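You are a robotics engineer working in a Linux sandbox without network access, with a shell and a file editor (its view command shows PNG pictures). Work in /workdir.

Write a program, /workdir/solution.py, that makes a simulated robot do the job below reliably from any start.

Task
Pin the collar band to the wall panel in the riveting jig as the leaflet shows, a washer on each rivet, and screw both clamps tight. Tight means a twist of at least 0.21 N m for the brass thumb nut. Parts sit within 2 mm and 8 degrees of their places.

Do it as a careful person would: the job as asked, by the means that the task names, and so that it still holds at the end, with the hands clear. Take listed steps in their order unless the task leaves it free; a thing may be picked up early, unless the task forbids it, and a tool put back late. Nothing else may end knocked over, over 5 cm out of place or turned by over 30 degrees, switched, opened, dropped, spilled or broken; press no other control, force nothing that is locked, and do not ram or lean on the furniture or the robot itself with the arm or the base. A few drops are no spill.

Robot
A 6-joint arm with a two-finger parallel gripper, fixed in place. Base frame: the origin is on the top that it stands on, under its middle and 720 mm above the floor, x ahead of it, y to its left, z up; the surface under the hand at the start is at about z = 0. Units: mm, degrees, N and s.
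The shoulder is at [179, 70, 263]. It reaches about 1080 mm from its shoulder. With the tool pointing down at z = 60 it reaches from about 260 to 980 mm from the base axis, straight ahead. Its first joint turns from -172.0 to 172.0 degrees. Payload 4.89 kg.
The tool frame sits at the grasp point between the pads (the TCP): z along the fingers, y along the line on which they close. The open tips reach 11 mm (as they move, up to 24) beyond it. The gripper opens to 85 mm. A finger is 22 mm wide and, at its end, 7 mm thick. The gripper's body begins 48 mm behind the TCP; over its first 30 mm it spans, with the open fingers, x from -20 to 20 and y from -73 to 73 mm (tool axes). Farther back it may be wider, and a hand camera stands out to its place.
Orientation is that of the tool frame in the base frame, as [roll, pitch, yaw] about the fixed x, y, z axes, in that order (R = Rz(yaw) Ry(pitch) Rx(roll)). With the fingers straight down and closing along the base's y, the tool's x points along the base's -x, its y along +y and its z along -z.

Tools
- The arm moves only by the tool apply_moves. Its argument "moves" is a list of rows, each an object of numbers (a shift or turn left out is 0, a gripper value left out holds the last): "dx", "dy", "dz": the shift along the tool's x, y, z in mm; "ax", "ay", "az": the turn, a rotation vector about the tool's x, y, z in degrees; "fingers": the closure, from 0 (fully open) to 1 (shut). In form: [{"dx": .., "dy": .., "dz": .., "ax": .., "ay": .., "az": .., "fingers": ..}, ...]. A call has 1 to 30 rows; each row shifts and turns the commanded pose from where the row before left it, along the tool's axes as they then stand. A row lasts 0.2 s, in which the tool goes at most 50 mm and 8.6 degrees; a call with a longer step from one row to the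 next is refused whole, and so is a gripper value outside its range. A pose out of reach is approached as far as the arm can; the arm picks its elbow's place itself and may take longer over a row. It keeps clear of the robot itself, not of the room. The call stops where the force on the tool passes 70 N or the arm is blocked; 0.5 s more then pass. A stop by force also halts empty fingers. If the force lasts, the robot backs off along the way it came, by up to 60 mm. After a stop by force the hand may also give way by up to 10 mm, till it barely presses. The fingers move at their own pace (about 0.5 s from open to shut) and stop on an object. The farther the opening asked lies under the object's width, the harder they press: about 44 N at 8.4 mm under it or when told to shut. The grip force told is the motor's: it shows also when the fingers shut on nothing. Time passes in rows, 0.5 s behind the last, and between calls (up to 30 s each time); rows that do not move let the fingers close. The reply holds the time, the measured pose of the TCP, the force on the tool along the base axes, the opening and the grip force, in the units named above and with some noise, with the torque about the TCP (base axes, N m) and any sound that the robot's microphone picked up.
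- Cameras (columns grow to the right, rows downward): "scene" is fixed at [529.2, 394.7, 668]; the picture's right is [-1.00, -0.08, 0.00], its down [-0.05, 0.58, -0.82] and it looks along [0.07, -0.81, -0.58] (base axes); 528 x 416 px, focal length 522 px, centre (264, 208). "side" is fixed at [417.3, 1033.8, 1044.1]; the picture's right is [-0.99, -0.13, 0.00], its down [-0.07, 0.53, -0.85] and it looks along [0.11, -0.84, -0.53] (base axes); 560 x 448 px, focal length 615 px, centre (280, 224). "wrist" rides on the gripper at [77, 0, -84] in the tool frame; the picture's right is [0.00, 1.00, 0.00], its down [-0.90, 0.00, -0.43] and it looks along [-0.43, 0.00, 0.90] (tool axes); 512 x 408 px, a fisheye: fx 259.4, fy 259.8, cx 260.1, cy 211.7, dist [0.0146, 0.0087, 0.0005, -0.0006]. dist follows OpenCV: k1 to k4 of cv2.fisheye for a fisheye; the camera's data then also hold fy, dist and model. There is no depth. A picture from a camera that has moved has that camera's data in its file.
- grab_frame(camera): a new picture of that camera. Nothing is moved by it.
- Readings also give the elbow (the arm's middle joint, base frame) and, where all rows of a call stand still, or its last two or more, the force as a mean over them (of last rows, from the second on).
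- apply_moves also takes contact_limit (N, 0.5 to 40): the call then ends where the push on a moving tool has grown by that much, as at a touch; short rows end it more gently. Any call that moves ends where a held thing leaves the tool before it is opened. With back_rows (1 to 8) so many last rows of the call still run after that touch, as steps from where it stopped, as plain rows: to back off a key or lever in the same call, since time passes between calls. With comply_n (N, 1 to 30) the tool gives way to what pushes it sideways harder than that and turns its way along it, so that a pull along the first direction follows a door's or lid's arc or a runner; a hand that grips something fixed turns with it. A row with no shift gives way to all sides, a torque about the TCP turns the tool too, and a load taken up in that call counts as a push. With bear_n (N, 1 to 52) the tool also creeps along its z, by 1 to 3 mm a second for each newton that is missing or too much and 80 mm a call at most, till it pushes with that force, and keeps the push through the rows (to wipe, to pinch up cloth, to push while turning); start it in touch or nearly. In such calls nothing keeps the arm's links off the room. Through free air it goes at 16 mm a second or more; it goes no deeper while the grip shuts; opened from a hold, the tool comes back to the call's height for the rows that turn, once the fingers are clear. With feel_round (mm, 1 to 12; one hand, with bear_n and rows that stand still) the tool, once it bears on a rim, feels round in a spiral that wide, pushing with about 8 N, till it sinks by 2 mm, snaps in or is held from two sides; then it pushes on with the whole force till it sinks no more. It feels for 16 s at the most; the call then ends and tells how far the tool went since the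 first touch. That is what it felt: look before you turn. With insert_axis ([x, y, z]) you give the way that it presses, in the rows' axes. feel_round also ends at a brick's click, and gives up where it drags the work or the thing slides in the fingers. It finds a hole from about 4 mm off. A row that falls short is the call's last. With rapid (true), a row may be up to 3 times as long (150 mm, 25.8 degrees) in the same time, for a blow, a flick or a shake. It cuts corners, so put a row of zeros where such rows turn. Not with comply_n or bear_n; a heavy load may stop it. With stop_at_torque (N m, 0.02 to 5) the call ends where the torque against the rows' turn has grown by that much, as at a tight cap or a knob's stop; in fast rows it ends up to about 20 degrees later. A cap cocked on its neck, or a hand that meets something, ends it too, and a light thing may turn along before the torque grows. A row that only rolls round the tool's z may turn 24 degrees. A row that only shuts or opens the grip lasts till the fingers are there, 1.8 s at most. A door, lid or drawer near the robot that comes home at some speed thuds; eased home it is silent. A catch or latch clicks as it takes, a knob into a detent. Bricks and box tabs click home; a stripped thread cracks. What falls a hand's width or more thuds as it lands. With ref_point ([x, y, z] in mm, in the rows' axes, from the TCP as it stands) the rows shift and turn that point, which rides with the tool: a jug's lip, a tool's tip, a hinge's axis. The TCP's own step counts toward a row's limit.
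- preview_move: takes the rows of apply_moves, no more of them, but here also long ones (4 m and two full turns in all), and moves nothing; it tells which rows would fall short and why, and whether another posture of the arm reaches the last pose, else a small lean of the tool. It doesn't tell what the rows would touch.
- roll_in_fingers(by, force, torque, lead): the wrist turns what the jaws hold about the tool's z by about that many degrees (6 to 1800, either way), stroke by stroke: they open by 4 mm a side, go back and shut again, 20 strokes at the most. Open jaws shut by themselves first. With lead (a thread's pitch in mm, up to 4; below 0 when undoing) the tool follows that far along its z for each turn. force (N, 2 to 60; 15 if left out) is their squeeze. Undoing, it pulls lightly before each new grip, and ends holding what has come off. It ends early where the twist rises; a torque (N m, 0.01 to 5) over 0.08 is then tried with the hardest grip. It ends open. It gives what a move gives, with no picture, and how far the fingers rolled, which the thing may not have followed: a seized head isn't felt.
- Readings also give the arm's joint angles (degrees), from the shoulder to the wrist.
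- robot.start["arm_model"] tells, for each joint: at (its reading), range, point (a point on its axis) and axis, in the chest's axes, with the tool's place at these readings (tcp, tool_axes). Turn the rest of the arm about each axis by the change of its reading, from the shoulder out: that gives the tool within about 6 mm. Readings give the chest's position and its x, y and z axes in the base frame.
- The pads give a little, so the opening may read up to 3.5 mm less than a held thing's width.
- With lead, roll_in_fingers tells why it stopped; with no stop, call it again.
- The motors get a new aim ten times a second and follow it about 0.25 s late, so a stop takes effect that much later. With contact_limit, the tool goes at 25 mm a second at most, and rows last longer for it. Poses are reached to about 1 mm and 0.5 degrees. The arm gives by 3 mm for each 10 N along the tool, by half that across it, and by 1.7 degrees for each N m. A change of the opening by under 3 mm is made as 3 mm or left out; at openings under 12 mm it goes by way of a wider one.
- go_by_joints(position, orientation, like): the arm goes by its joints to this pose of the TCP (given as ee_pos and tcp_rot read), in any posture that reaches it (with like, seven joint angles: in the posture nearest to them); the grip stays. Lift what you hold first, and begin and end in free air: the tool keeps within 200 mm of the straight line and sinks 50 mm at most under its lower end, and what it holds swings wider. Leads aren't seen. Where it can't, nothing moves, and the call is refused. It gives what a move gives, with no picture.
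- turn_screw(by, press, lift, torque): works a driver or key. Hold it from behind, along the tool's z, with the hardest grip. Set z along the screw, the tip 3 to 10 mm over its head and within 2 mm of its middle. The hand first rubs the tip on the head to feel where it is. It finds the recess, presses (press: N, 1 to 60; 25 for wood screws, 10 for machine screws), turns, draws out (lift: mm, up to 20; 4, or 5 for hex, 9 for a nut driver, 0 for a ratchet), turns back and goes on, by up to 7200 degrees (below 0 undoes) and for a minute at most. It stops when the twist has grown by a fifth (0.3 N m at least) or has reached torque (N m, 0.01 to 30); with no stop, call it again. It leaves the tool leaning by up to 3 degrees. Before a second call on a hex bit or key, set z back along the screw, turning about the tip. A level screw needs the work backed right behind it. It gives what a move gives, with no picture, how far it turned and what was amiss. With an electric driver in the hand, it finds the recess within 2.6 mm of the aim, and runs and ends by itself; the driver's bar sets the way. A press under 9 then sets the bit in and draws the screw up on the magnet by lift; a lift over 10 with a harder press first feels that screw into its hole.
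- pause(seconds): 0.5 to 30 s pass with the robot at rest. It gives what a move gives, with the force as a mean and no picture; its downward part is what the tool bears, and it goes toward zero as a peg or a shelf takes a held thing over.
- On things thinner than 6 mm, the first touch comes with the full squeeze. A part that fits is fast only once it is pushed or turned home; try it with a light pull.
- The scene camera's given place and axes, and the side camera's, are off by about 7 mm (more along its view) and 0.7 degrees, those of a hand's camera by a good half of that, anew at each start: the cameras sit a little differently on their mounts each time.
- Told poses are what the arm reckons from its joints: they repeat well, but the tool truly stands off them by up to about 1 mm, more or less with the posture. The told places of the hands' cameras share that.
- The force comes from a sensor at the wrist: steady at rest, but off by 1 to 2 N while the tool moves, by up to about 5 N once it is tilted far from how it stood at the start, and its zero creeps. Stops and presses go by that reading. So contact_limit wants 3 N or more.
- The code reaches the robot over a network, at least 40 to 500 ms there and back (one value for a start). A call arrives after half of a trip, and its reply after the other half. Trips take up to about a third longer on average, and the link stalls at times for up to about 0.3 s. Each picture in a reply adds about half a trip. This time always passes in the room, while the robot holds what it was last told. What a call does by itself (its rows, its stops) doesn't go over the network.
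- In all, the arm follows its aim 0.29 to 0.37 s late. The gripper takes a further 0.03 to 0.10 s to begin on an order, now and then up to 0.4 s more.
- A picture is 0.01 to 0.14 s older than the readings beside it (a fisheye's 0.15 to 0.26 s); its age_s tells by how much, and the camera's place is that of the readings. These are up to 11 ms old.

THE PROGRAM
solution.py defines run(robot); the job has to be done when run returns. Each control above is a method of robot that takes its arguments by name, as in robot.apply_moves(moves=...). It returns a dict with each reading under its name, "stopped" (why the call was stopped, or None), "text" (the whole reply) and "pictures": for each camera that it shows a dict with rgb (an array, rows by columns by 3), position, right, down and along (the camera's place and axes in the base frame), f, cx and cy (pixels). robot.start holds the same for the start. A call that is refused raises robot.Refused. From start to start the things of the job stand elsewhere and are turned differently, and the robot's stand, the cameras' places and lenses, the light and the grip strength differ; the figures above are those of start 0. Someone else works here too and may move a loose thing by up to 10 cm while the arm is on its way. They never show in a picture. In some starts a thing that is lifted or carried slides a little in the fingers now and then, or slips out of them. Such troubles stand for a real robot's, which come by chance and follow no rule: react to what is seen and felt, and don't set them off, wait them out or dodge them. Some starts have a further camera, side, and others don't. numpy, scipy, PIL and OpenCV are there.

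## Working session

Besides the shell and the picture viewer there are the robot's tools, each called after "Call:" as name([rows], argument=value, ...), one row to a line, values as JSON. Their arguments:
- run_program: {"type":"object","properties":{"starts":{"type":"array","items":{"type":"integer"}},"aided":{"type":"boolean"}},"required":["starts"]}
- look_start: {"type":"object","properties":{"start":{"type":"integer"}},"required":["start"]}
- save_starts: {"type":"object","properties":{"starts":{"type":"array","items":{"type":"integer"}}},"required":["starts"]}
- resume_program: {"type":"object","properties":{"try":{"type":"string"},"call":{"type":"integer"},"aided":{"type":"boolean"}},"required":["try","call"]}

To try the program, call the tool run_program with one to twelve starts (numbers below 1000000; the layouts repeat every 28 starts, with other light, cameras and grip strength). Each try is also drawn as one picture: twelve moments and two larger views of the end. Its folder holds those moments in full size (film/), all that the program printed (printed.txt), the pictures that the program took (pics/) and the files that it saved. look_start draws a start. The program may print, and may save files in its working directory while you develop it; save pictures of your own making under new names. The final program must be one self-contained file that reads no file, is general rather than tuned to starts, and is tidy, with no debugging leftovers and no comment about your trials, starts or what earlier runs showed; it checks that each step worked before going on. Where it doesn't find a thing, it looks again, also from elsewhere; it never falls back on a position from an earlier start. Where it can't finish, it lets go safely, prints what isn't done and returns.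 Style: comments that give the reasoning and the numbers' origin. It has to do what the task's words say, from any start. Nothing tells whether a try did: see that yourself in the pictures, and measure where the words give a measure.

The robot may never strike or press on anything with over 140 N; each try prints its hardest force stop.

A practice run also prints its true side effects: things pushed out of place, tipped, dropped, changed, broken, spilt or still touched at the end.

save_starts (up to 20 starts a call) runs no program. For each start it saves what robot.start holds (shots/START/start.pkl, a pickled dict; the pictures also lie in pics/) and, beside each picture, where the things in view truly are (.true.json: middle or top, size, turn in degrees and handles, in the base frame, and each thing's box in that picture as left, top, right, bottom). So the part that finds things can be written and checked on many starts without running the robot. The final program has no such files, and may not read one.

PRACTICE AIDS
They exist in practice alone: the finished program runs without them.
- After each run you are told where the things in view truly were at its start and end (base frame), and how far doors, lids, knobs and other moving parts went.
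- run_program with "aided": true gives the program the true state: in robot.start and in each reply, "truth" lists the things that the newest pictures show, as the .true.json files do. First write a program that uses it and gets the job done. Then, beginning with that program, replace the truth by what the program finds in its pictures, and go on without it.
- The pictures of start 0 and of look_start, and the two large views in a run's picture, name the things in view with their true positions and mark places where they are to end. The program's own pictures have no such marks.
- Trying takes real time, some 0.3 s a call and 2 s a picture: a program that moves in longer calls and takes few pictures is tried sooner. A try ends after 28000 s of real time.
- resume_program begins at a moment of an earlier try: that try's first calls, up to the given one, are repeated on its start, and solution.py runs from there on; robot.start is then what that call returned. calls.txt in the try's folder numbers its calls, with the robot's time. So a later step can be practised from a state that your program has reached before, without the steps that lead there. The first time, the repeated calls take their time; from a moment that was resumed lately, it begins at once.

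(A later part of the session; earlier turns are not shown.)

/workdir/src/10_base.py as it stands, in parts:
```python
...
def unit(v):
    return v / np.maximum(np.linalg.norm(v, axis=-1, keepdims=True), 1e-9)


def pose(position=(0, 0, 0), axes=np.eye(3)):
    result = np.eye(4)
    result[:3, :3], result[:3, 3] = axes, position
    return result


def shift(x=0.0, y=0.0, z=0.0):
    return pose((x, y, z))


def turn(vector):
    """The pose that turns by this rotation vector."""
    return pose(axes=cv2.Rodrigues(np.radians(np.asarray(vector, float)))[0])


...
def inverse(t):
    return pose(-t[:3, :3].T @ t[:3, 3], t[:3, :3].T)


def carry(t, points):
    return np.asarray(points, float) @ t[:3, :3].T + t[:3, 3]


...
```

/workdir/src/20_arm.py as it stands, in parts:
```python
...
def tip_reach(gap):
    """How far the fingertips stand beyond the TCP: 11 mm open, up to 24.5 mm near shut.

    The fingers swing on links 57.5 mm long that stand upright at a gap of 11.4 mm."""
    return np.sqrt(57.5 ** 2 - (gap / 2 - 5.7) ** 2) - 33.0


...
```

```bash
cd /workdir; cat > src/30_view.py <<'E'


# ---------------------------------------------------------------------------
# Pictures
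# ---------------------------------------------------------------------------

class View:
    """A picture with its camera: x to the right, y down, z along the view."""

    def __init__(self, picture, hand=None, gap=85.0):
        self.rgb = picture["rgb"].astype(np.float32)
        u, _, vt = np.linalg.svd(np.column_stack([picture[k] for k in ("right", "down", "along")]))
        self.told = pose(picture["position"], u @ vt)
        self.camera, self.hand, self.gap = self.told, hand, gap
        self.focal = np.array([picture["f"], picture.get("fy", picture["f"])])
        self.centre = np.array([picture["cx"], picture["cy"]])
        self.dist = np.array(picture["dist"]) if picture.get("model") == "fisheye" else None

    def project(self, points, camera=None):
        p = carry(inverse(self.camera if camera is None else camera), points)
        if self.dist is None:
            return p[..., :2] / np.maximum(p[..., 2:], 1e-3) * self.focal + self.centre
        r = np.hypot(p[..., 0], p[..., 1]) + 1e-9
        theta = np.arctan2(r, p[..., 2])
        spread = theta * np.polyval([*self.dist[::-1], 1], np.minimum(theta, 1.6) ** 2)
        return p[..., :2] * (spread / r)[..., None] * self.focal + self.centre

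    def ray(self, pixel):
        p = (np.asarray(pixel, float) - self.centre) / self.focal
        if self.dist is None:
            return unit(np.append(p, 1)) @ self.camera[:3, :3].T
        theta = spread = np.linalg.norm(p)
        for _ in range(6):
            theta = spread / np.polyval([*self.dist[::-1], 1], theta ** 2)
        return np.append(unit(p) * np.sin(theta), np.cos(theta)) @ self.camera[:3, :3].T


def sample(image, pixels):
    """Bilinear values of an image at an array of pixel positions."""
    flat = pixels.reshape(-1, 2).astype(np.float32)
    padded = np.resize(flat, (-(-len(flat) // 1024), 1024, 2))   # remap takes 32767 a side at most
    values = cv2.remap(image, padded, None, cv2.INTER_LINEAR, borderMode=cv2.BORDER_REPLICATE)
    return values.reshape(-1, *image.shape[2:])[:len(flat)].reshape(pixels.shape[:-1] + image.shape[2:])
E
cat > dev/lib.py <<'E'
import glob,pickle,sys
for f in sorted(glob.glob('/workdir/src/*.py')): exec(compile(open(f).read(),f,'exec'))
def load(run):
    d=pickle.load(open(glob.glob(f'/workdir/runs/{run}*/data.pkl')[0],'rb'))
    vs={}
    for s in d['shots']:
        v=View(s['pic'],pose(s['pos'],Rotation.from_euler('xyz',s['rot'],degrees=True).as_matrix()),s['gap']);v.q=s['q'];vs[s['name']]=v
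    return d,vs
def crop(v,P,r=40,k=6,label=None,marks=None):
    c=np.round(v.project(P)).astype(int)
    im=cv2.copyMakeBorder(v.rgb[:,:,::-1].astype(np.uint8),r+300,r+300,r+300,r+300,cv2.BORDER_CONSTANT)
    c=np.clip(c,-290,700)
    im=cv2.resize(im[c[1]+300:c[1]+2*r+300,c[0]+300:c[0]+2*r+300],(2*r*k,2*r*k),interpolation=cv2.INTER_CUBIC)
    for px,col in marks or []:
        for q in (px-c+r+0.5)*k-0.5:
            if np.abs(q).max()<1e4: cv2.circle(im,tuple(np.round(q*8).astype(int)),8,col,-1,cv2.LINE_AA,3)
    if label: cv2.putText(im,label,(3,14),0,0.5,(255,255,0),1)
    return im
def sheet(ims,n,name='/workdir/v/a.png'):
    ims=list(ims)+[np.zeros_like(ims[0])]*(-len(ims)%n)
    cv2.imwrite(name,np.vstack([np.hstack(ims[i:i+n]) for i in range(0,len(ims),n)]))
E
cat > tmp.py <<'E'
exec(open('dev/lib.py').read())
d,vs=load('008');B=d['B']
print(list(vs))
ims=[]
for n,v in vs.items():
    for t in d['truth']:
        c=carry(inverse(B),t['centre'])
        if n.startswith(f"{t['name'].split()[-1]}{c[0]:.0f}_"): ims.append(crop(v,t['centre'],r=66 if 'clamp' in n else 44 if 'nut' in n else 33,k=3 if 'clamp' in n else 6,label=n)); ims[-1]=cv2.resize(ims[-1],(396,396))
sheet(ims[:15],5)
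E
python3 tmp.py
```

```text
['jig-90', 'jig0', 'jig90', 'jig180', 'jigp180', 'jigp90', 'jigp0', 'jigp-90', 'stud-127_-90_0', 'stud-127_-90_-35', 'stud-127_0_0', 'stud-127_0_-35', 'stud-127_180_0', 'stud-127_180_-35', 'stud-127_90_0', 'stud-127_-90_25', 'stud127_-90_0', 'stud127_-90_-35', 'stud127_0_0', 'stud127_180_0', 'stud127_180_-35', 'stud127_90_0', 'stud127_-90_25', 'washer-90_25', 'washer-90_0', 'washer-90_-35', 'washer0_0', 'washer90_0', 'washer180_0', 'peg-90_0', 'peg0_0', 'peg90_0', 'peg180_0', 'sheets90_0', 'sheets0_0', 'sheets0_-25', 'sheets-45_-25', 'sheets-90_0', 'sheets-90_20', 'rivet7_-90_0', 'rivet7_90_-35', 'rivet367_-90_0', 'rivet367_90_-35', 'rivet173_-90_0', 'rivet173_0_-35', 'rivet173_90_-35', 'rivet130_-90_0', 'rivet130_0_-35', 'rivet130_90_-35', 'rivet273_-90_0', 'rivet273_90_-35', 'clamp303_-90_0', 'clamp303_90_-35', 'clamp211_-90_0', 'clamp211_0_-35', 'clamp211_90_-35', 'nut24_-90_0', 'nut24_0_-35', 'nut24_90_-35']
```

View /workdir/v/a.png

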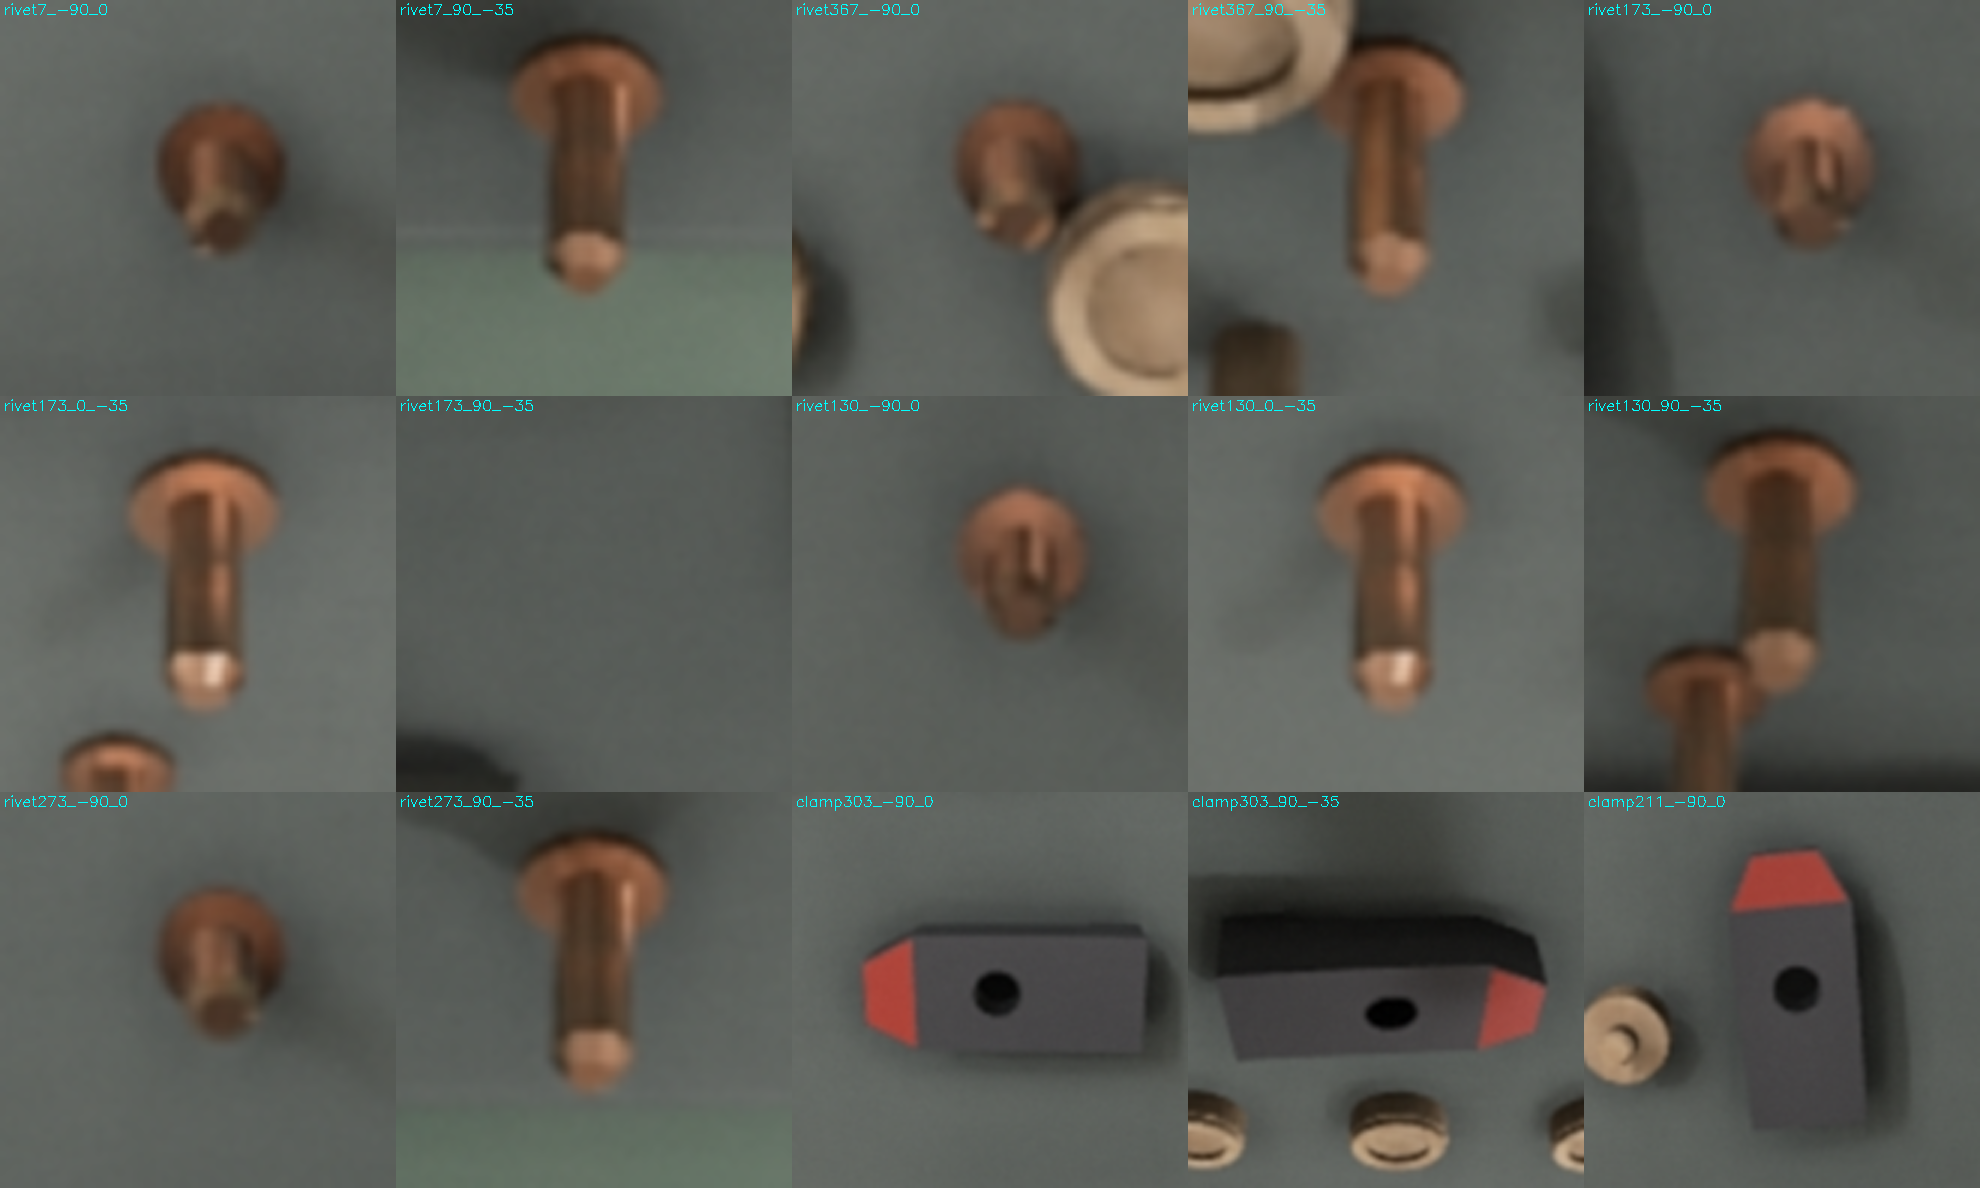

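```bash
cd /workdir; cat > tmp.py <<'E'
exec(open('dev/lib.py').read())
d,vs=load('008');B=d['B']
ims=[]
for n in ['stud-127_-90_0','stud-127_-90_-35','stud-127_0_-35','stud-127_180_-35','stud127_-90_25']:
    ims.append(crop(vs[n],carry(B,[-130 if '-127' in n else 130,0,32]),r=66,k=3,label=n))
for n in ['nut24_-90_0','nut24_0_-35','nut24_90_-35']:
    ims.append(crop(vs[n],[439,-454,20],r=49,k=4,label=n))
for n in ['washer-90_25','washer-90_-35','washer0_0']:
    ims.append(crop(vs[n],carry(B,[308,0,22]),r=33,k=6,label=n))
ims.append(crop(vs['washer-90_-35'],carry(B,[308,55,15]),r=33,k=6,label='cup'))
ims.append(crop(vs['stud-127_-90_-35'],carry(B,[-84,0,26]),r=33,k=6,label='pocket'))
ims.append(crop(vs['stud127_-90_25'],carry(B,[84,0,26]),r=33,k=6,label='pocket'))
ims.append(crop(vs['clamp211_0_-35'],[405,-641,18],r=66,k=3,label='clamp'))
sheet([cv2.resize(i,(396,396)) for i in ims],5)
E
python3 tmp.py
```

```text
(no output)
```

View /workdir/v/a.png

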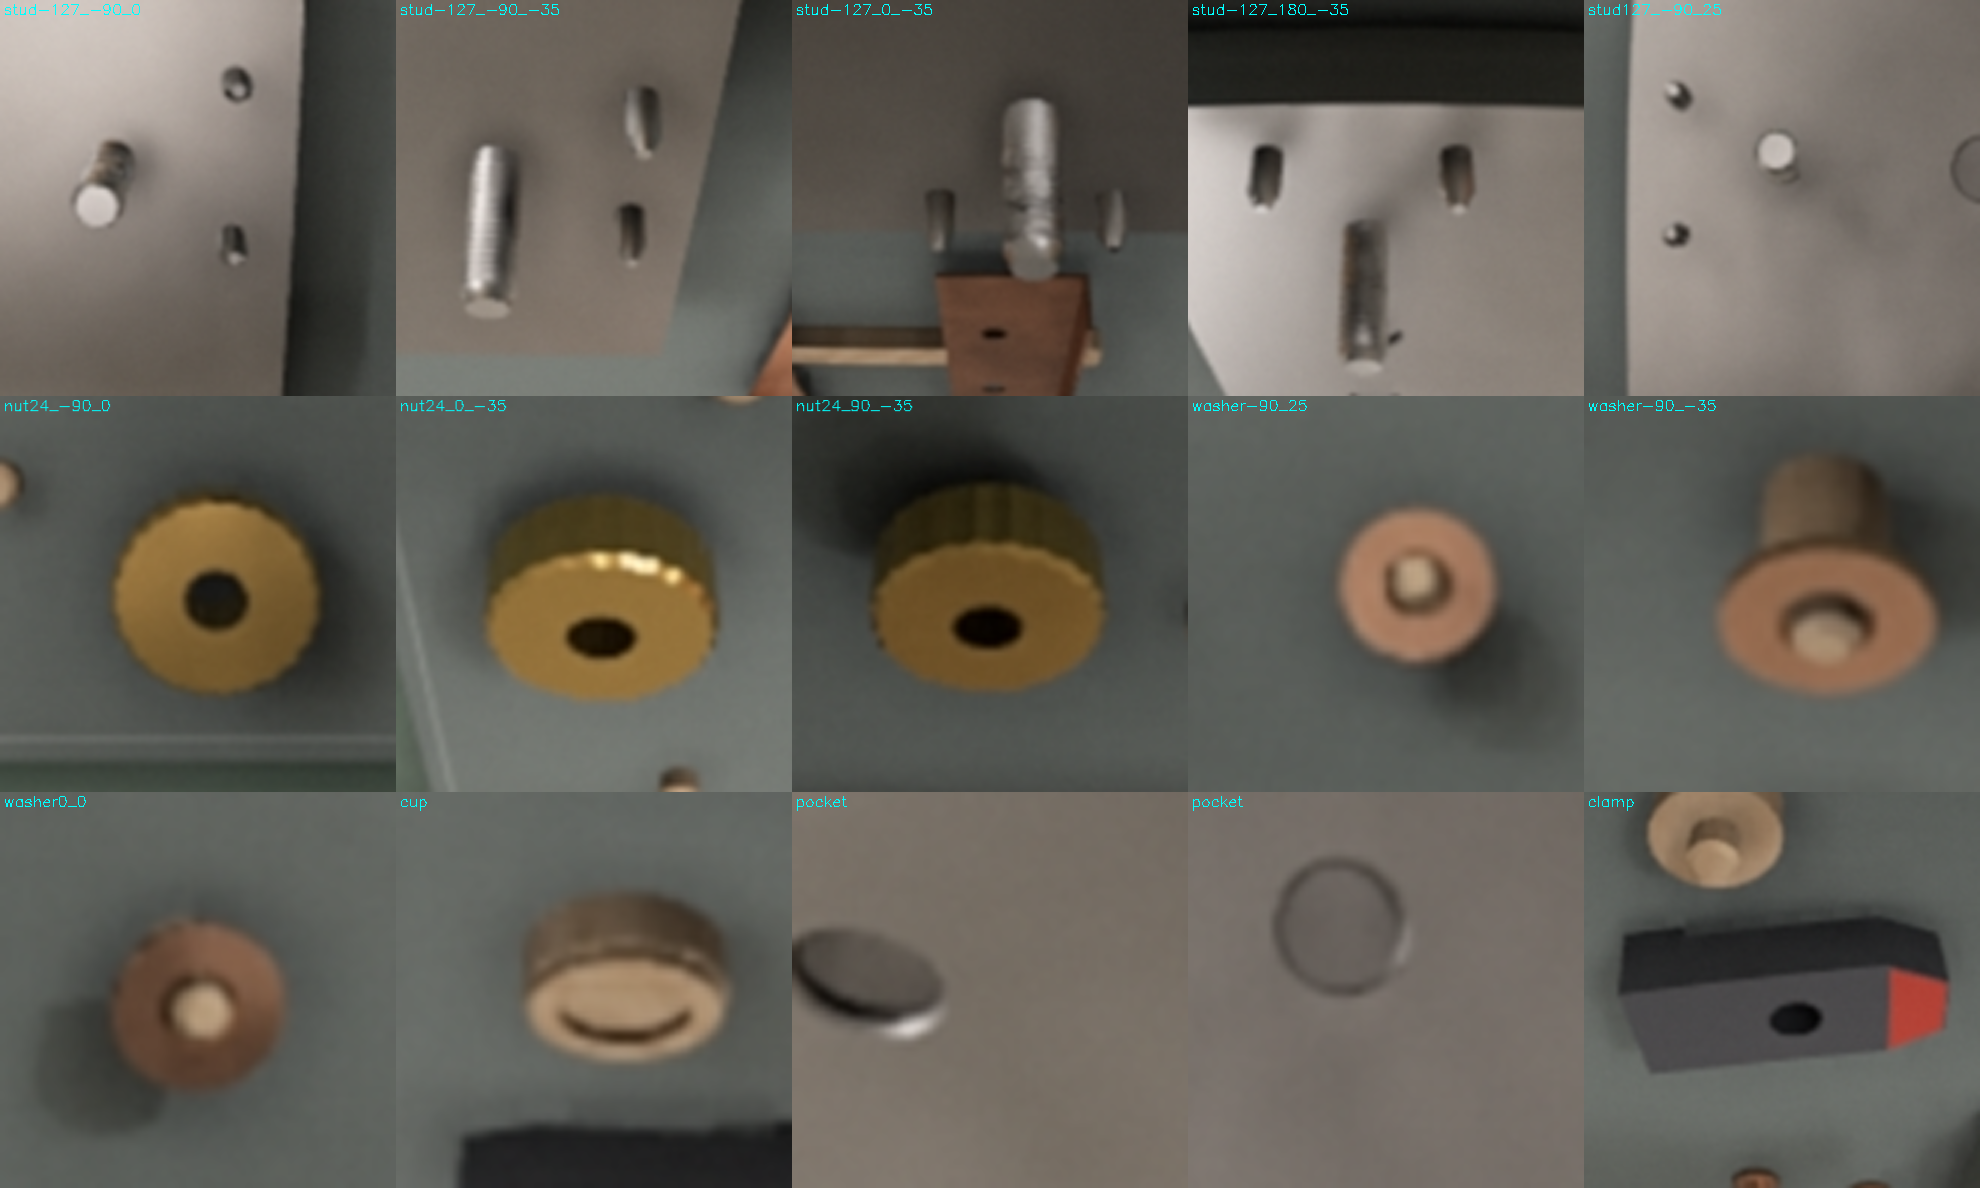

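```bash
cd /workdir; cat > dev/meas.py <<'E'
exec(open('/workdir/dev/lib.py').read())
def boxes(gap):
    tip=tip_reach(gap);g=gap/2
    b=[((-11,g,tip-38),(11,g+8,tip)),((-14,g+3,tip-45),(14,g+15,tip-10)),((-20,0,-80),(20,g+31,tip-40))]
    return b+[((a[0],-c[1],a[2]),(c[0],-a[1],c[2])) for a,c in b]
def mask(v):
    m=np.zeros(v.rgb.shape[:2],np.uint8)
    for a,b in boxes(v.gap):
        P=np.array(list(itertools.product(*[np.linspace(a[i],b[i],5) for i in range(3)])))
        cv2.fillConvexPoly(m,cv2.convexHull(np.round(v.project(carry(v.hand,P))).astype(np.int32)),1)
    yy,xx=np.indices(m.shape); m[np.hypot(xx-v.centre[0],yy-v.centre[1])>272]=1
    m[:2]=m[-2:]=1;m[:,:2]=m[:,-2:]=1
    return cv2.distanceTransform(1-m,cv2.DIST_L2,3)
def edges(v,P,T,reach,img):
    px=v.project(P);t=unit(v.project(P+0.1*T)-px);n=t[:,::-1]*[1,-1]
    off=np.arange(-reach-1,reach+1.01,.5)
    g=px[:,None,None]+off[None,:,None,None]*n[:,None,None]+np.array([-1,0,1.])[None,None,:,None]*t[:,None,None]
    pr=sample(img,g).mean(2)
    s=np.linalg.norm(pr[:,2:]-pr[:,:-2],axis=-1)/ (np.linalg.norm(pr.mean(1),axis=-1,keepdims=True)+1e-3);off=off[1:-1]
    s=ndimage.gaussian_filter1d(s,1,axis=1,mode='nearest')
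    peak=(s[:,1:-1]>=s[:,:-2])&(s[:,1:-1]>=s[:,2:])
    sc=peak*s[:,1:-1]*np.exp(-.5*(off[1:-1]/reach*1.5)**2)
    k=sc.argmax(1)+1;i=np.arange(len(k))
    a,b,c=s[i,k-1],s[i,k],s[i,k+1]
    o=off[k]+.25*(a-c)/np.minimum(a-2*b+c,-1e-9)
    ok=(sc.max(1)>0.02)&(sample(v.free,px)>reach+3)
    return px+o[:,None]*n,n,ok,b
def poly(c,step=4,trim=2):
    P=[];T=[]
    for a,b in zip(c[:-1],c[1:]):
        a=np.array(a,float);b=np.array(b,float);L=np.linalg.norm(b-a)
        k=np.linspace(trim/L,1-trim/L,step)
        P.append(a+k[:,None]*(b-a));T.append(np.tile((b-a)/L,(step,1)))
    return np.vstack(P),np.vstack(T)
def circ(c,r,n=24):
    a=np.arange(n)/n*2*np.pi
    return np.array(c)+r*np.c_[np.cos(a),np.sin(a),0*a],np.c_[-np.sin(a),np.cos(a),0*a]
def six(p): return shift(*p[:3])@turn(p[3:6])
E
cat > tmp.py <<'E'
exec(open('dev/meas.py').read())
d,vs=load('008');B=d['B']
use=[v for n,v in vs.items() if n.startswith(('jig','stud'))]
names=[n for n in vs if n.startswith(('jig','stud'))]
for gam in (1,2.2):
  for v in use: v.free=mask(v); v.img=(v.rgb/255)**gam
  def jig(x): 
    L,W,z=x[10:13]
    P,T=poly([(-L,-42,z),(L,-42,z),(L,W,z),(-L,W,z),(-L,-42,z)],40)
    Bx=B@shift(x[6],x[7])@turn(Z*x[8])
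    return carry(Bx,P),T@Bx[:3,:3].T
  x=np.r_[np.zeros(10),158,72,26,np.zeros(3*len(use))]
  def cams(x): return [shift(*x[13+3*i:16+3*i])@v.told@six(x[:6]) for i,v in enumerate(use)]
  for reach,sig in ((14,.01),(8,.01),(4,.01),(2.5,.01),(2,.5),(2,.5)):
    for v,c in zip(use,cams(x)): v.camera=c
    P,T=jig(x);E=[edges(v,P,T,reach,v.img) for v in use]
    def res(x):
        P,_=jig(x)
        return np.concatenate([(((v.project(P,c)-e[0])*e[1]).sum(1))[e[2]] for v,c,e in zip(use,cams(x),E)]+[x[13:]/sig*.3,x[9:10]])
    r=least_squares(res,x,loss='cauchy',f_scale=reach/5,x_scale='jac',max_nfev=15);x=r.x
    print(gam,reach,np.round(x[:13],2),'mad',np.round(np.median(np.abs(r.fun)),3),len(r.fun))
for n,t,v in zip(names,x[13:].reshape(-1,3),use): print(n,np.round(t,2),np.round(v.q))
pickle.dump(x,open('dev/cal008.pkl','wb'))
E
time python3 tmp.py
```

```text
1 14 [-2.6000e-01  1.7200e+00 -6.4100e+00 -2.7000e-01 -1.8000e-01 -1.4000e-01
  1.2500e+00 -2.3900e+00  3.0000e-02  0.0000e+00  1.6197e+02  7.2560e+01
  2.9840e+01] mad 0.363 1866
1 8 [-3.400e-01  2.410e+00 -8.300e+00 -1.600e-01 -1.600e-01 -1.400e-01
  9.000e-01 -2.850e+00  2.000e-02 -0.000e+00  1.629e+02  7.373e+01
  3.023e+01] mad 0.231 1900
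1 4 [-3.400e-01  2.410e+00 -8.300e+00 -1.600e-01 -1.600e-01 -1.400e-01
  9.000e-01 -2.850e+00  2.000e-02 -0.000e+00  1.629e+02  7.373e+01
  3.023e+01] mad 0.213 1859
1 2.5 [-3.400e-01  2.410e+00 -8.300e+00 -1.600e-01 -1.600e-01 -1.400e-01
  9.000e-01 -2.850e+00  2.000e-02 -0.000e+00  1.629e+02  7.373e+01
  3.023e+01] mad 0.209 1852
1 2 [-3.2000e-01  2.2600e+00 -8.9000e+00 -2.3000e-01 -1.7000e-01 -1.7000e-01
  9.6000e-01 -3.0800e+00  5.0000e-02  0.0000e+00  1.6284e+02  7.4170e+01
  3.0190e+01] mad 0.117 1828
1 2 [-3.1000e-01  2.2800e+00 -8.9000e+00 -2.2000e-01 -1.7000e-01 -1.7000e-01
  1.0000e+00 -3.0900e+00  5.0000e-02 -0.0000e+00  1.6281e+02  7.4190e+01
  3.0160e+01] mad 0.111 1852
2.2 14 [-3.6000e-01  2.2200e+00 -7.8300e+00 -1.5000e-01 -1.8000e-01 -1.3000e-01
  1.0900e+00 -2.7200e+00  3.0000e-02 -0.0000e+00  1.6246e+02  7.3420e+01
  3.0010e+01] mad 0.338 1887
2.2 8 [-3.3000e-01  2.8100e+00 -8.2900e+00 -3.0000e-02 -1.7000e-01 -1.4000e-01
  8.0000e-01 -2.7300e+00  3.0000e-02 -0.0000e+00  1.6291e+02  7.3510e+01
  3.0270e+01] mad 0.253 1971
2.2 4 [-3.3000e-01  2.7000e+00 -8.1800e+00 -6.0000e-02 -1.7000e-01 -1.4000e-01
  6.6000e-01 -2.7400e+00  2.0000e-02 -0.0000e+00  1.6305e+02  7.3480e+01
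  3.0170e+01] mad 0.217 1973
2.2 2.5 [-2.9000e-01  2.7900e+00 -8.1300e+00 -4.0000e-02 -1.6000e-01 -1.4000e-01
  6.4000e-01 -2.6900e+00  2.0000e-02  0.0000e+00  1.6302e+02  7.3410e+01
  3.0210e+01] mad 0.184 1942
2.2 2 [-4.4000e-01  2.6600e+00 -8.3600e+00 -1.3000e-01 -1.2000e-01 -1.8000e-01
  6.4000e-01 -2.6300e+00  8.0000e-02 -0.0000e+00  1.6281e+02  7.3260e+01
  3.0650e+01] mad 0.134 1915
2.2 2 [-4.5000e-01  2.6400e+00 -8.6500e+00 -1.4000e-01 -1.2000e-01 -1.9000e-01
  7.0000e-01 -2.7800e+00  9.0000e-02 -0.0000e+00  1.6285e+02  7.3580e+01
  3.0510e+01] mad 0.13 1921
jig-90 [-0.19 -0.06 -0.05] [-78.  14.   0. 123. 136.  90. -78.]
jig0 [-0.41 -0.    0.74] [ -78.   13.    0.  124.  137.   90. -168.]
jig90 [0.21 0.27 0.35] [-78.  14.   0. 123. 136.  90. 102.]
jig180 [-0.24 -0.    0.28] [-78.  14.   0. 123. 137.  90.  13.]
jigp180 [-0.06 -0.62  0.42] [-74.  20.   0. 142. 186.  97.  15.]
jigp90 [0.41 1.11 0.83] [-64.  26.   0. 113. 128. 112. 118.]
jigp0 [-0.05 -0.   -0.24] [ -80.   29.    0.  104.  108.   86. -171.]
jigp-90 [-0.23  0.72  0.13] [-94.  17.   0. 132. 147.  65. -94.]
stud-127_-90_0 [-0.16 -0.23  0.27] [-68.  17.   0. 139. 156.  90. -68.]
stud-127_-90_-35 [ 0.33  3.35 -0.1 ] [-95.  19.   0. 153. 168.  55. -96.]
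stud-127_0_0 [-0.25  4.54  0.06] [ -71.   12.    0.  148.  159.   90. -161.]
stud-127_0_-35 [ 0.05 -1.09 -0.62] [ -78.   23.    0.  124.  112.   83. -170.]
stud-127_180_0 [-0.14 -0.61 -0.31] [-75.  18.   0. 138. 155.  90.  15.]
stud-127_180_-35 [-0.17  0.92  0.17] [-65.  38.   0. 155. 225. 104.  21.]
stud-127_90_0 [-0.24 -0.11  0.03] [-79.  13.   0. 147. 160.  90. 101.]
stud-127_-90_25 [ 0.04 -1.01  0.8 ] [-55.  23.   0. 126. 134. 110. -52.]
stud127_-90_0 [ 0.2   0.17 -0.42] [-77.  36.   0. 104. 139.  90. -77.]
stud127_-90_-35 [ 1.1  -0.1  -0.62] [-93.  36.   0. 113. 147.  55. -93.]
stud127_0_0 [0.01 0.31 0.01] [ -80.   31.    0.  112.  143.   90. -170.]
stud127_180_0 [ 0.29  0.13 -0.39] [-81.  38.   0. 100. 138.  90.   9.]
stud127_180_-35 [ 0.06 -0.89 -0.18] [-78.  40.   0. 122. 196.  97.  10.]
stud127_90_0 [ 0.27 -0.04 -0.35] [-84.  33.   0. 109. 142.  90.  96.]
stud127_-90_25 [ 0.    0.18 -0.11] [-68.  41.   0.  93. 124. 113. -66.]
real	0m15.190s
user	0m27.707s
sys	0m0.283s
```

```bash
cd /workdir; cat >> dev/meas.py <<'E'
np.set_printoptions(suppress=True,linewidth=160)
def ortho(vs,B,u0,u1,v0,v1,z,res,grid=10,maxang=60,med=False):
    uu,vv=np.meshgrid(np.arange(u0,u1,res),np.arange(v1,v0,-res))
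    P=carry(B,np.stack([uu,vv,0*uu+z],-1));acc=0;ws=0
    for v in vs:
        px=v.project(P);dv=v.camera[:3,3]-P;dist=np.linalg.norm(dv,axis=-1)
        inside=(px[...,0]>0)&(px[...,0]<511)&(px[...,1]>0)&(px[...,1]<407)
        w=inside*np.clip(sample(v.free,px)/10,0,1)*(dv[...,2]/dist>np.cos(np.radians(maxang)))*(dv[...,2]/dist)**2/dist**4*1e8
        acc=acc+w[...,None]*sample(v.rgb,px);ws=ws+w
    im=(acc/(ws[...,None]+1e-9))[...,::-1].clip(0,255).astype(np.uint8).copy()
    for u in np.arange(np.ceil(u0/grid)*grid,u1,grid):
        for w in np.arange(np.ceil(v0/grid)*grid,v1,grid):
            im[int(round((v1-w)/res))%im.shape[0],int(round((u-u0)/res))%im.shape[1]]=(255,255,0)
        if u%(2*grid)==0: cv2.putText(im,'%d'%u,(int((u-u0)/res)-10,12),0,.4,(0,255,255),1)
    for w in np.arange(np.ceil(v0/grid)*grid,v1,grid):
        if w%(2*grid)==0: cv2.putText(im,'%d'%w,(0,int((v1-w)/res)+4),0,.4,(0,255,255),1)
    return im
E
cat > tmp2.py <<'E'
exec(open('dev/meas.py').read())
d,vs=load('008');B=d['B'];x=pickle.load(open('dev/cal008.pkl','rb'))
for v in vs.values(): v.camera=v.told@six(x[:6]);v.free=mask(v)
Bx=B@shift(x[6],x[7])@turn(Z*x[8])
a=ortho([vs['jig-90']],Bx,-180,180,-60,90,30,.2)
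b=ortho([v for n,v in vs.items() if n.startswith(('jig','stud'))],Bx,-180,180,-60,90,30,.2)
cv2.imwrite('v/a.png',np.vstack([a,b]))
E
python3 tmp2.py
```

```text
(no output)
```

View /workdir/v/a.png

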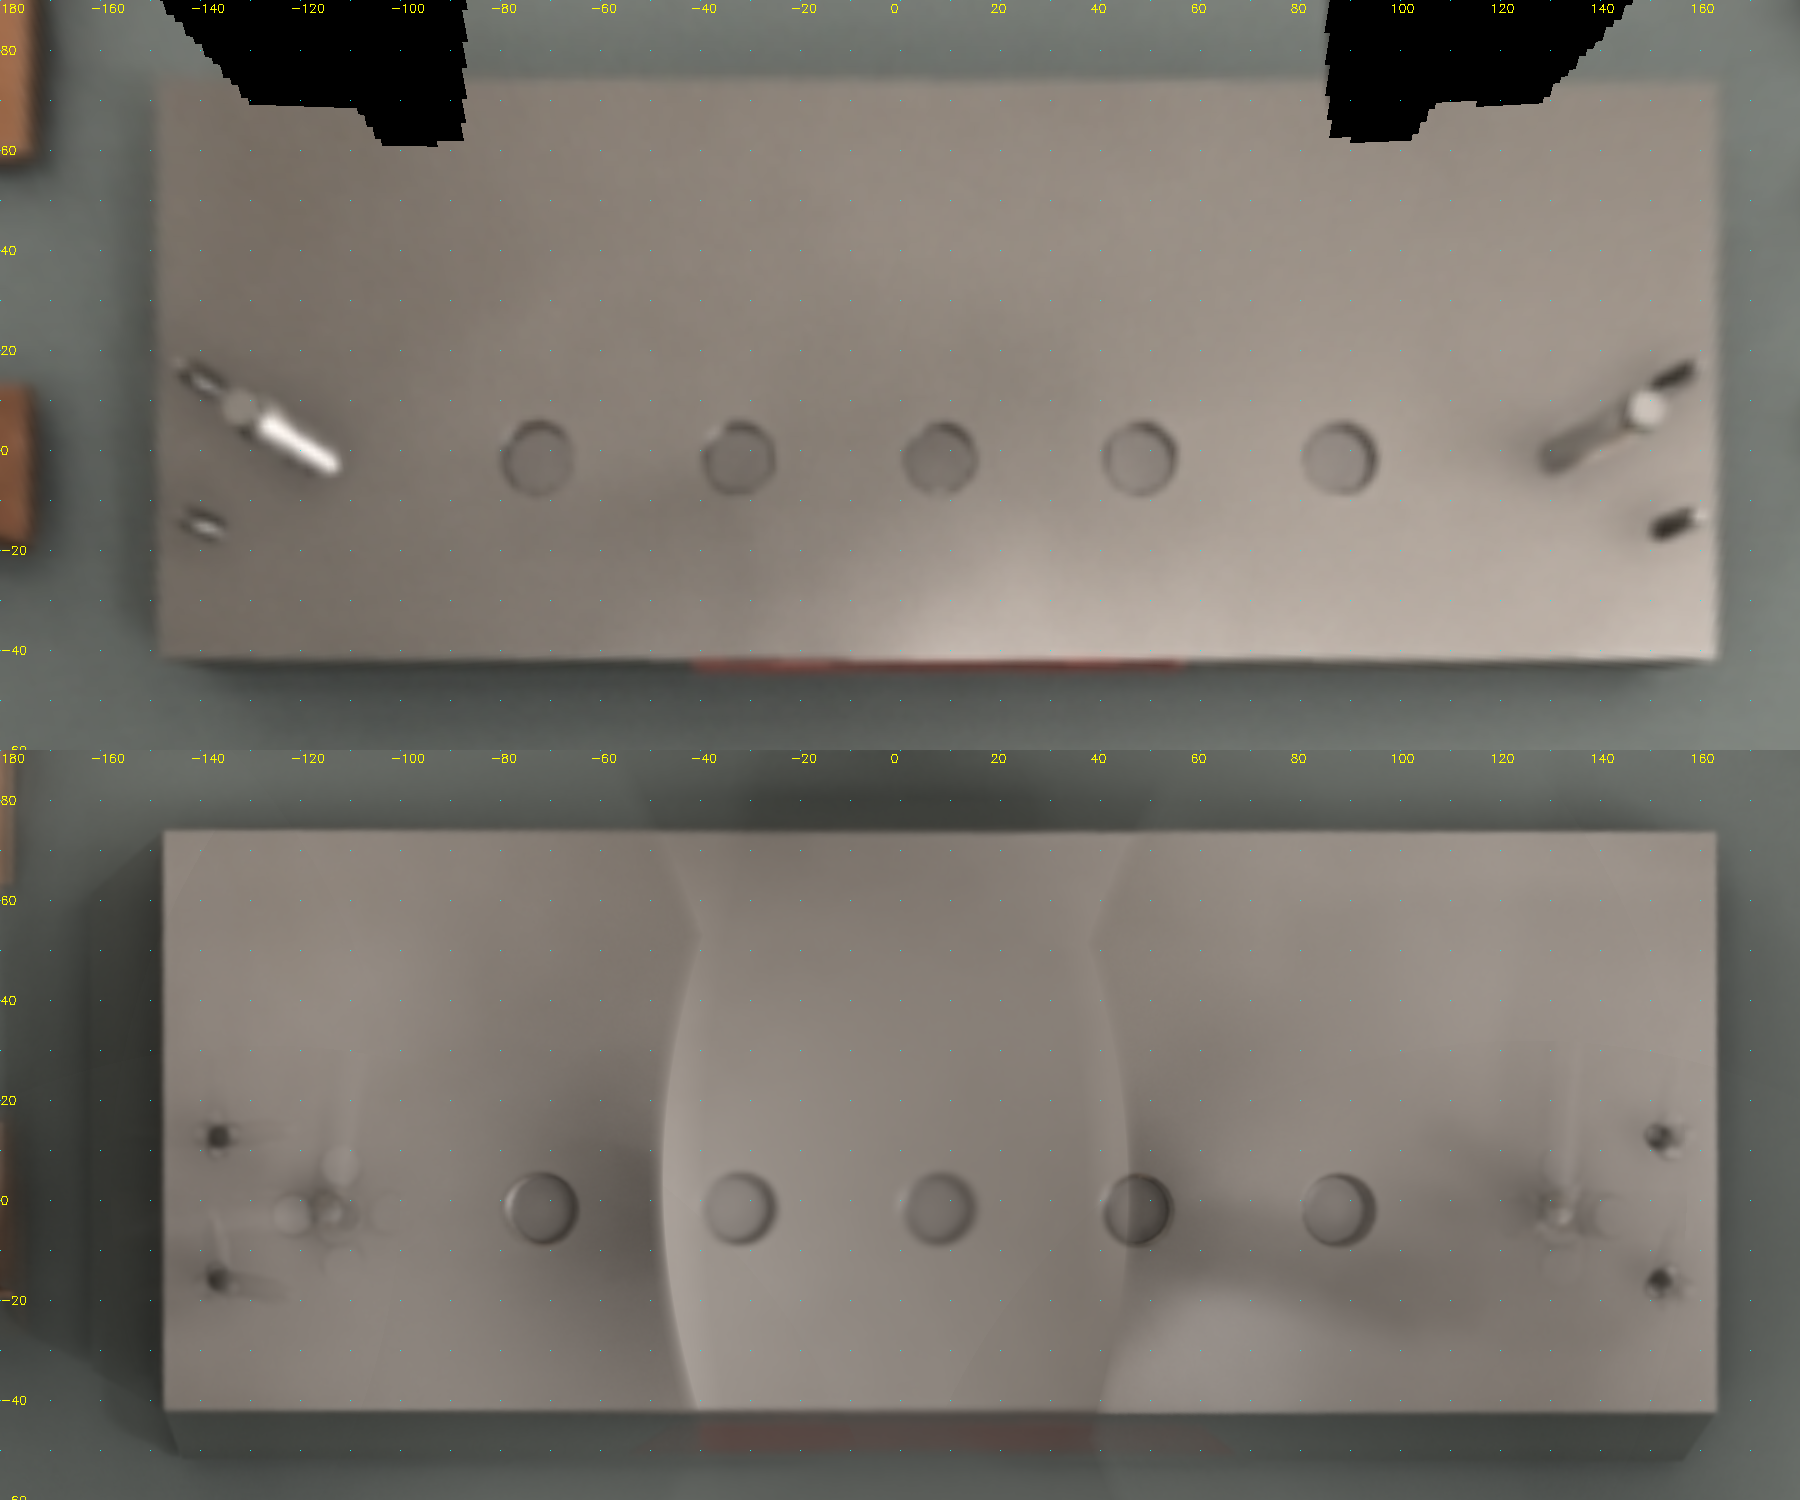

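```bash
cd /workdir; sed -i 's/-42,z/-40,z/g; s/x=np.r_\[np.zeros(10),158,72,26,/x=np.r_[0,2,-8,0,0,0,8.5,-5,0,0,155,76,30,/; s/((14,.01),(8,.01),/((6,.01),/' tmp.py; python3 tmp.py | cut -c1-150
cat > tmp2.py <<'E'
exec(open('dev/meas.py').read())
d,vs=load('008');B=d['B'];x=pickle.load(open('dev/cal008.pkl','rb'))
for v in vs.values(): v.camera=v.told@six(x[:6]);v.free=mask(v)
Bx=B@shift(x[6],x[7])@turn(Z*x[8])
S=lambda *p:[v for n,v in vs.items() if n.startswith(p)]
a=ortho(S('sheets'),Bx,-440,-160,-40,200,21.5,.28,maxang=50)
b=ortho(S('washer','peg'),Bx,170,450,-40,200,19,.28,maxang=35)
cv2.imwrite('v/a.png',np.hstack([a,b]))
a=ortho(S('washer','peg','sheets','jig','rivet'),Bx,-480,480,-200,260,12,.5,grid=20,maxang=62)
cv2.imwrite('v/b.png',a)
E
python3 tmp2.py
```

```text
1 6 [ -0.23   2.32  -7.43  -0.14  -0.2   -0.15   8.46  -4.65   0.02   0.   155.13  75.17  30.07] mad 0.189 2179
1 4 [ -0.13   2.35  -7.53  -0.15  -0.22  -0.16   8.39  -4.66   0.03  -0.   155.16  75.27  30.11] mad 0.156 2217
1 2.5 [ -0.02   2.17  -7.59  -0.22  -0.26  -0.17   8.41  -4.7    0.02  -0.   155.2   75.34  30.03] mad 0.135 2235
1 2 [ -0.31   1.96  -7.45  -0.25  -0.17  -0.15   8.34  -4.71   0.04   0.   155.1   75.28  29.96] mad 0.107 2233
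1 2 [ -0.3    1.98  -7.44  -0.24  -0.17  -0.15   8.34  -4.71   0.03  -0.   155.09  75.25  29.98] mad 0.103 2248
2.2 6 [ -0.3    2.49  -7.3   -0.08  -0.17  -0.14   8.48  -4.48   0.02  -0.   154.94  74.85  30.18] mad 0.209 2158
2.2 4 [ -0.06   2.57  -7.26  -0.09  -0.25  -0.18   8.5   -4.42   0.02  -0.   154.9   74.74  30.23] mad 0.159 2216
2.2 2.5 [ -0.04   2.61  -7.43  -0.08  -0.26  -0.18   8.52  -4.48   0.02  -0.   154.94  74.89  30.2 ] mad 0.142 2243
2.2 2 [ -0.38   2.23  -7.21  -0.16  -0.13  -0.18   8.3   -4.48   0.07   0.   154.82  74.8   30.13] mad 0.108 2247
2.2 2 [ -0.4    2.25  -7.23  -0.15  -0.13  -0.18   8.31  -4.47   0.07  -0.   154.81  74.78  30.17] mad 0.106 2257
jig-90 [-0.12 -0.32  0.11] [-78.  14.   0. 123. 136.  90. -78.]
jig0 [-0.34 -0.    0.31] [ -78.   13.    0.  124.  137.   90. -168.]
jig90 [ 0.01 -0.34  0.01] [-78.  14.   0. 123. 136.  90. 102.]
jig180 [-0.27 -0.05 -0.17] [-78.  14.   0. 123. 137.  90.  13.]
jigp180 [-0.12 -2.27  0.33] [-74.  20.   0. 142. 186.  97.  15.]
jigp90 [ 0.09 -0.19  0.24] [-64.  26.   0. 113. 128. 112. 118.]
jigp0 [ 0.   -0.78 -0.34] [ -80.   29.    0.  104.  108.   86. -171.]
jigp-90 [-0.02 -0.4  -0.23] [-94.  17.   0. 132. 147.  65. -94.]
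stud-127_-90_0 [-0.17 -0.01  0.45] [-68.  17.   0. 139. 156.  90. -68.]
stud-127_-90_-35 [0.02 0.25 0.  ] [-95.  19.   0. 153. 168.  55. -96.]
stud-127_0_0 [-0.17 -0.13  0.25] [ -71.   12.    0.  148.  159.   90. -161.]
stud-127_0_-35 [ 0.12  0.17 -0.44] [ -78.   23.    0.  124.  112.   83. -170.]
stud-127_180_0 [-0.14  0.12 -0.16] [-75.  18.   0. 138. 155.  90.  15.]
stud-127_180_-35 [-0.22  0.18  0.3 ] [-65.  38.   0. 155. 225. 104.  21.]
stud-127_90_0 [-0.19  0.13  0.18] [-79.  13.   0. 147. 160.  90. 101.]
stud-127_-90_25 [ 0.31 -0.06  0.82] [-55.  23.   0. 126. 134. 110. -52.]
stud127_-90_0 [ 0.15  0.29 -0.29] [-77.  36.   0. 104. 139.  90. -77.]
stud127_-90_-35 [ 0.79 -0.03 -0.59] [-93.  36.   0. 113. 147.  55. -93.]
stud127_0_0 [0.03 0.48 0.14] [ -80.   31.    0.  112.  143.   90. -170.]
stud127_180_0 [ 0.21  0.34 -0.2 ] [-81.  38.   0. 100. 138.  90.   9.]
stud127_180_-35 [-0.01 -0.33 -0.04] [-78.  40.   0. 122. 196.  97.  10.]
stud127_90_0 [ 0.27  0.17 -0.22] [-84.  33.   0. 109. 142.  90.  96.]
stud127_-90_25 [ 0.2   0.32 -0.17] [-68.  41.   0.  93. 124. 113. -66.]
```

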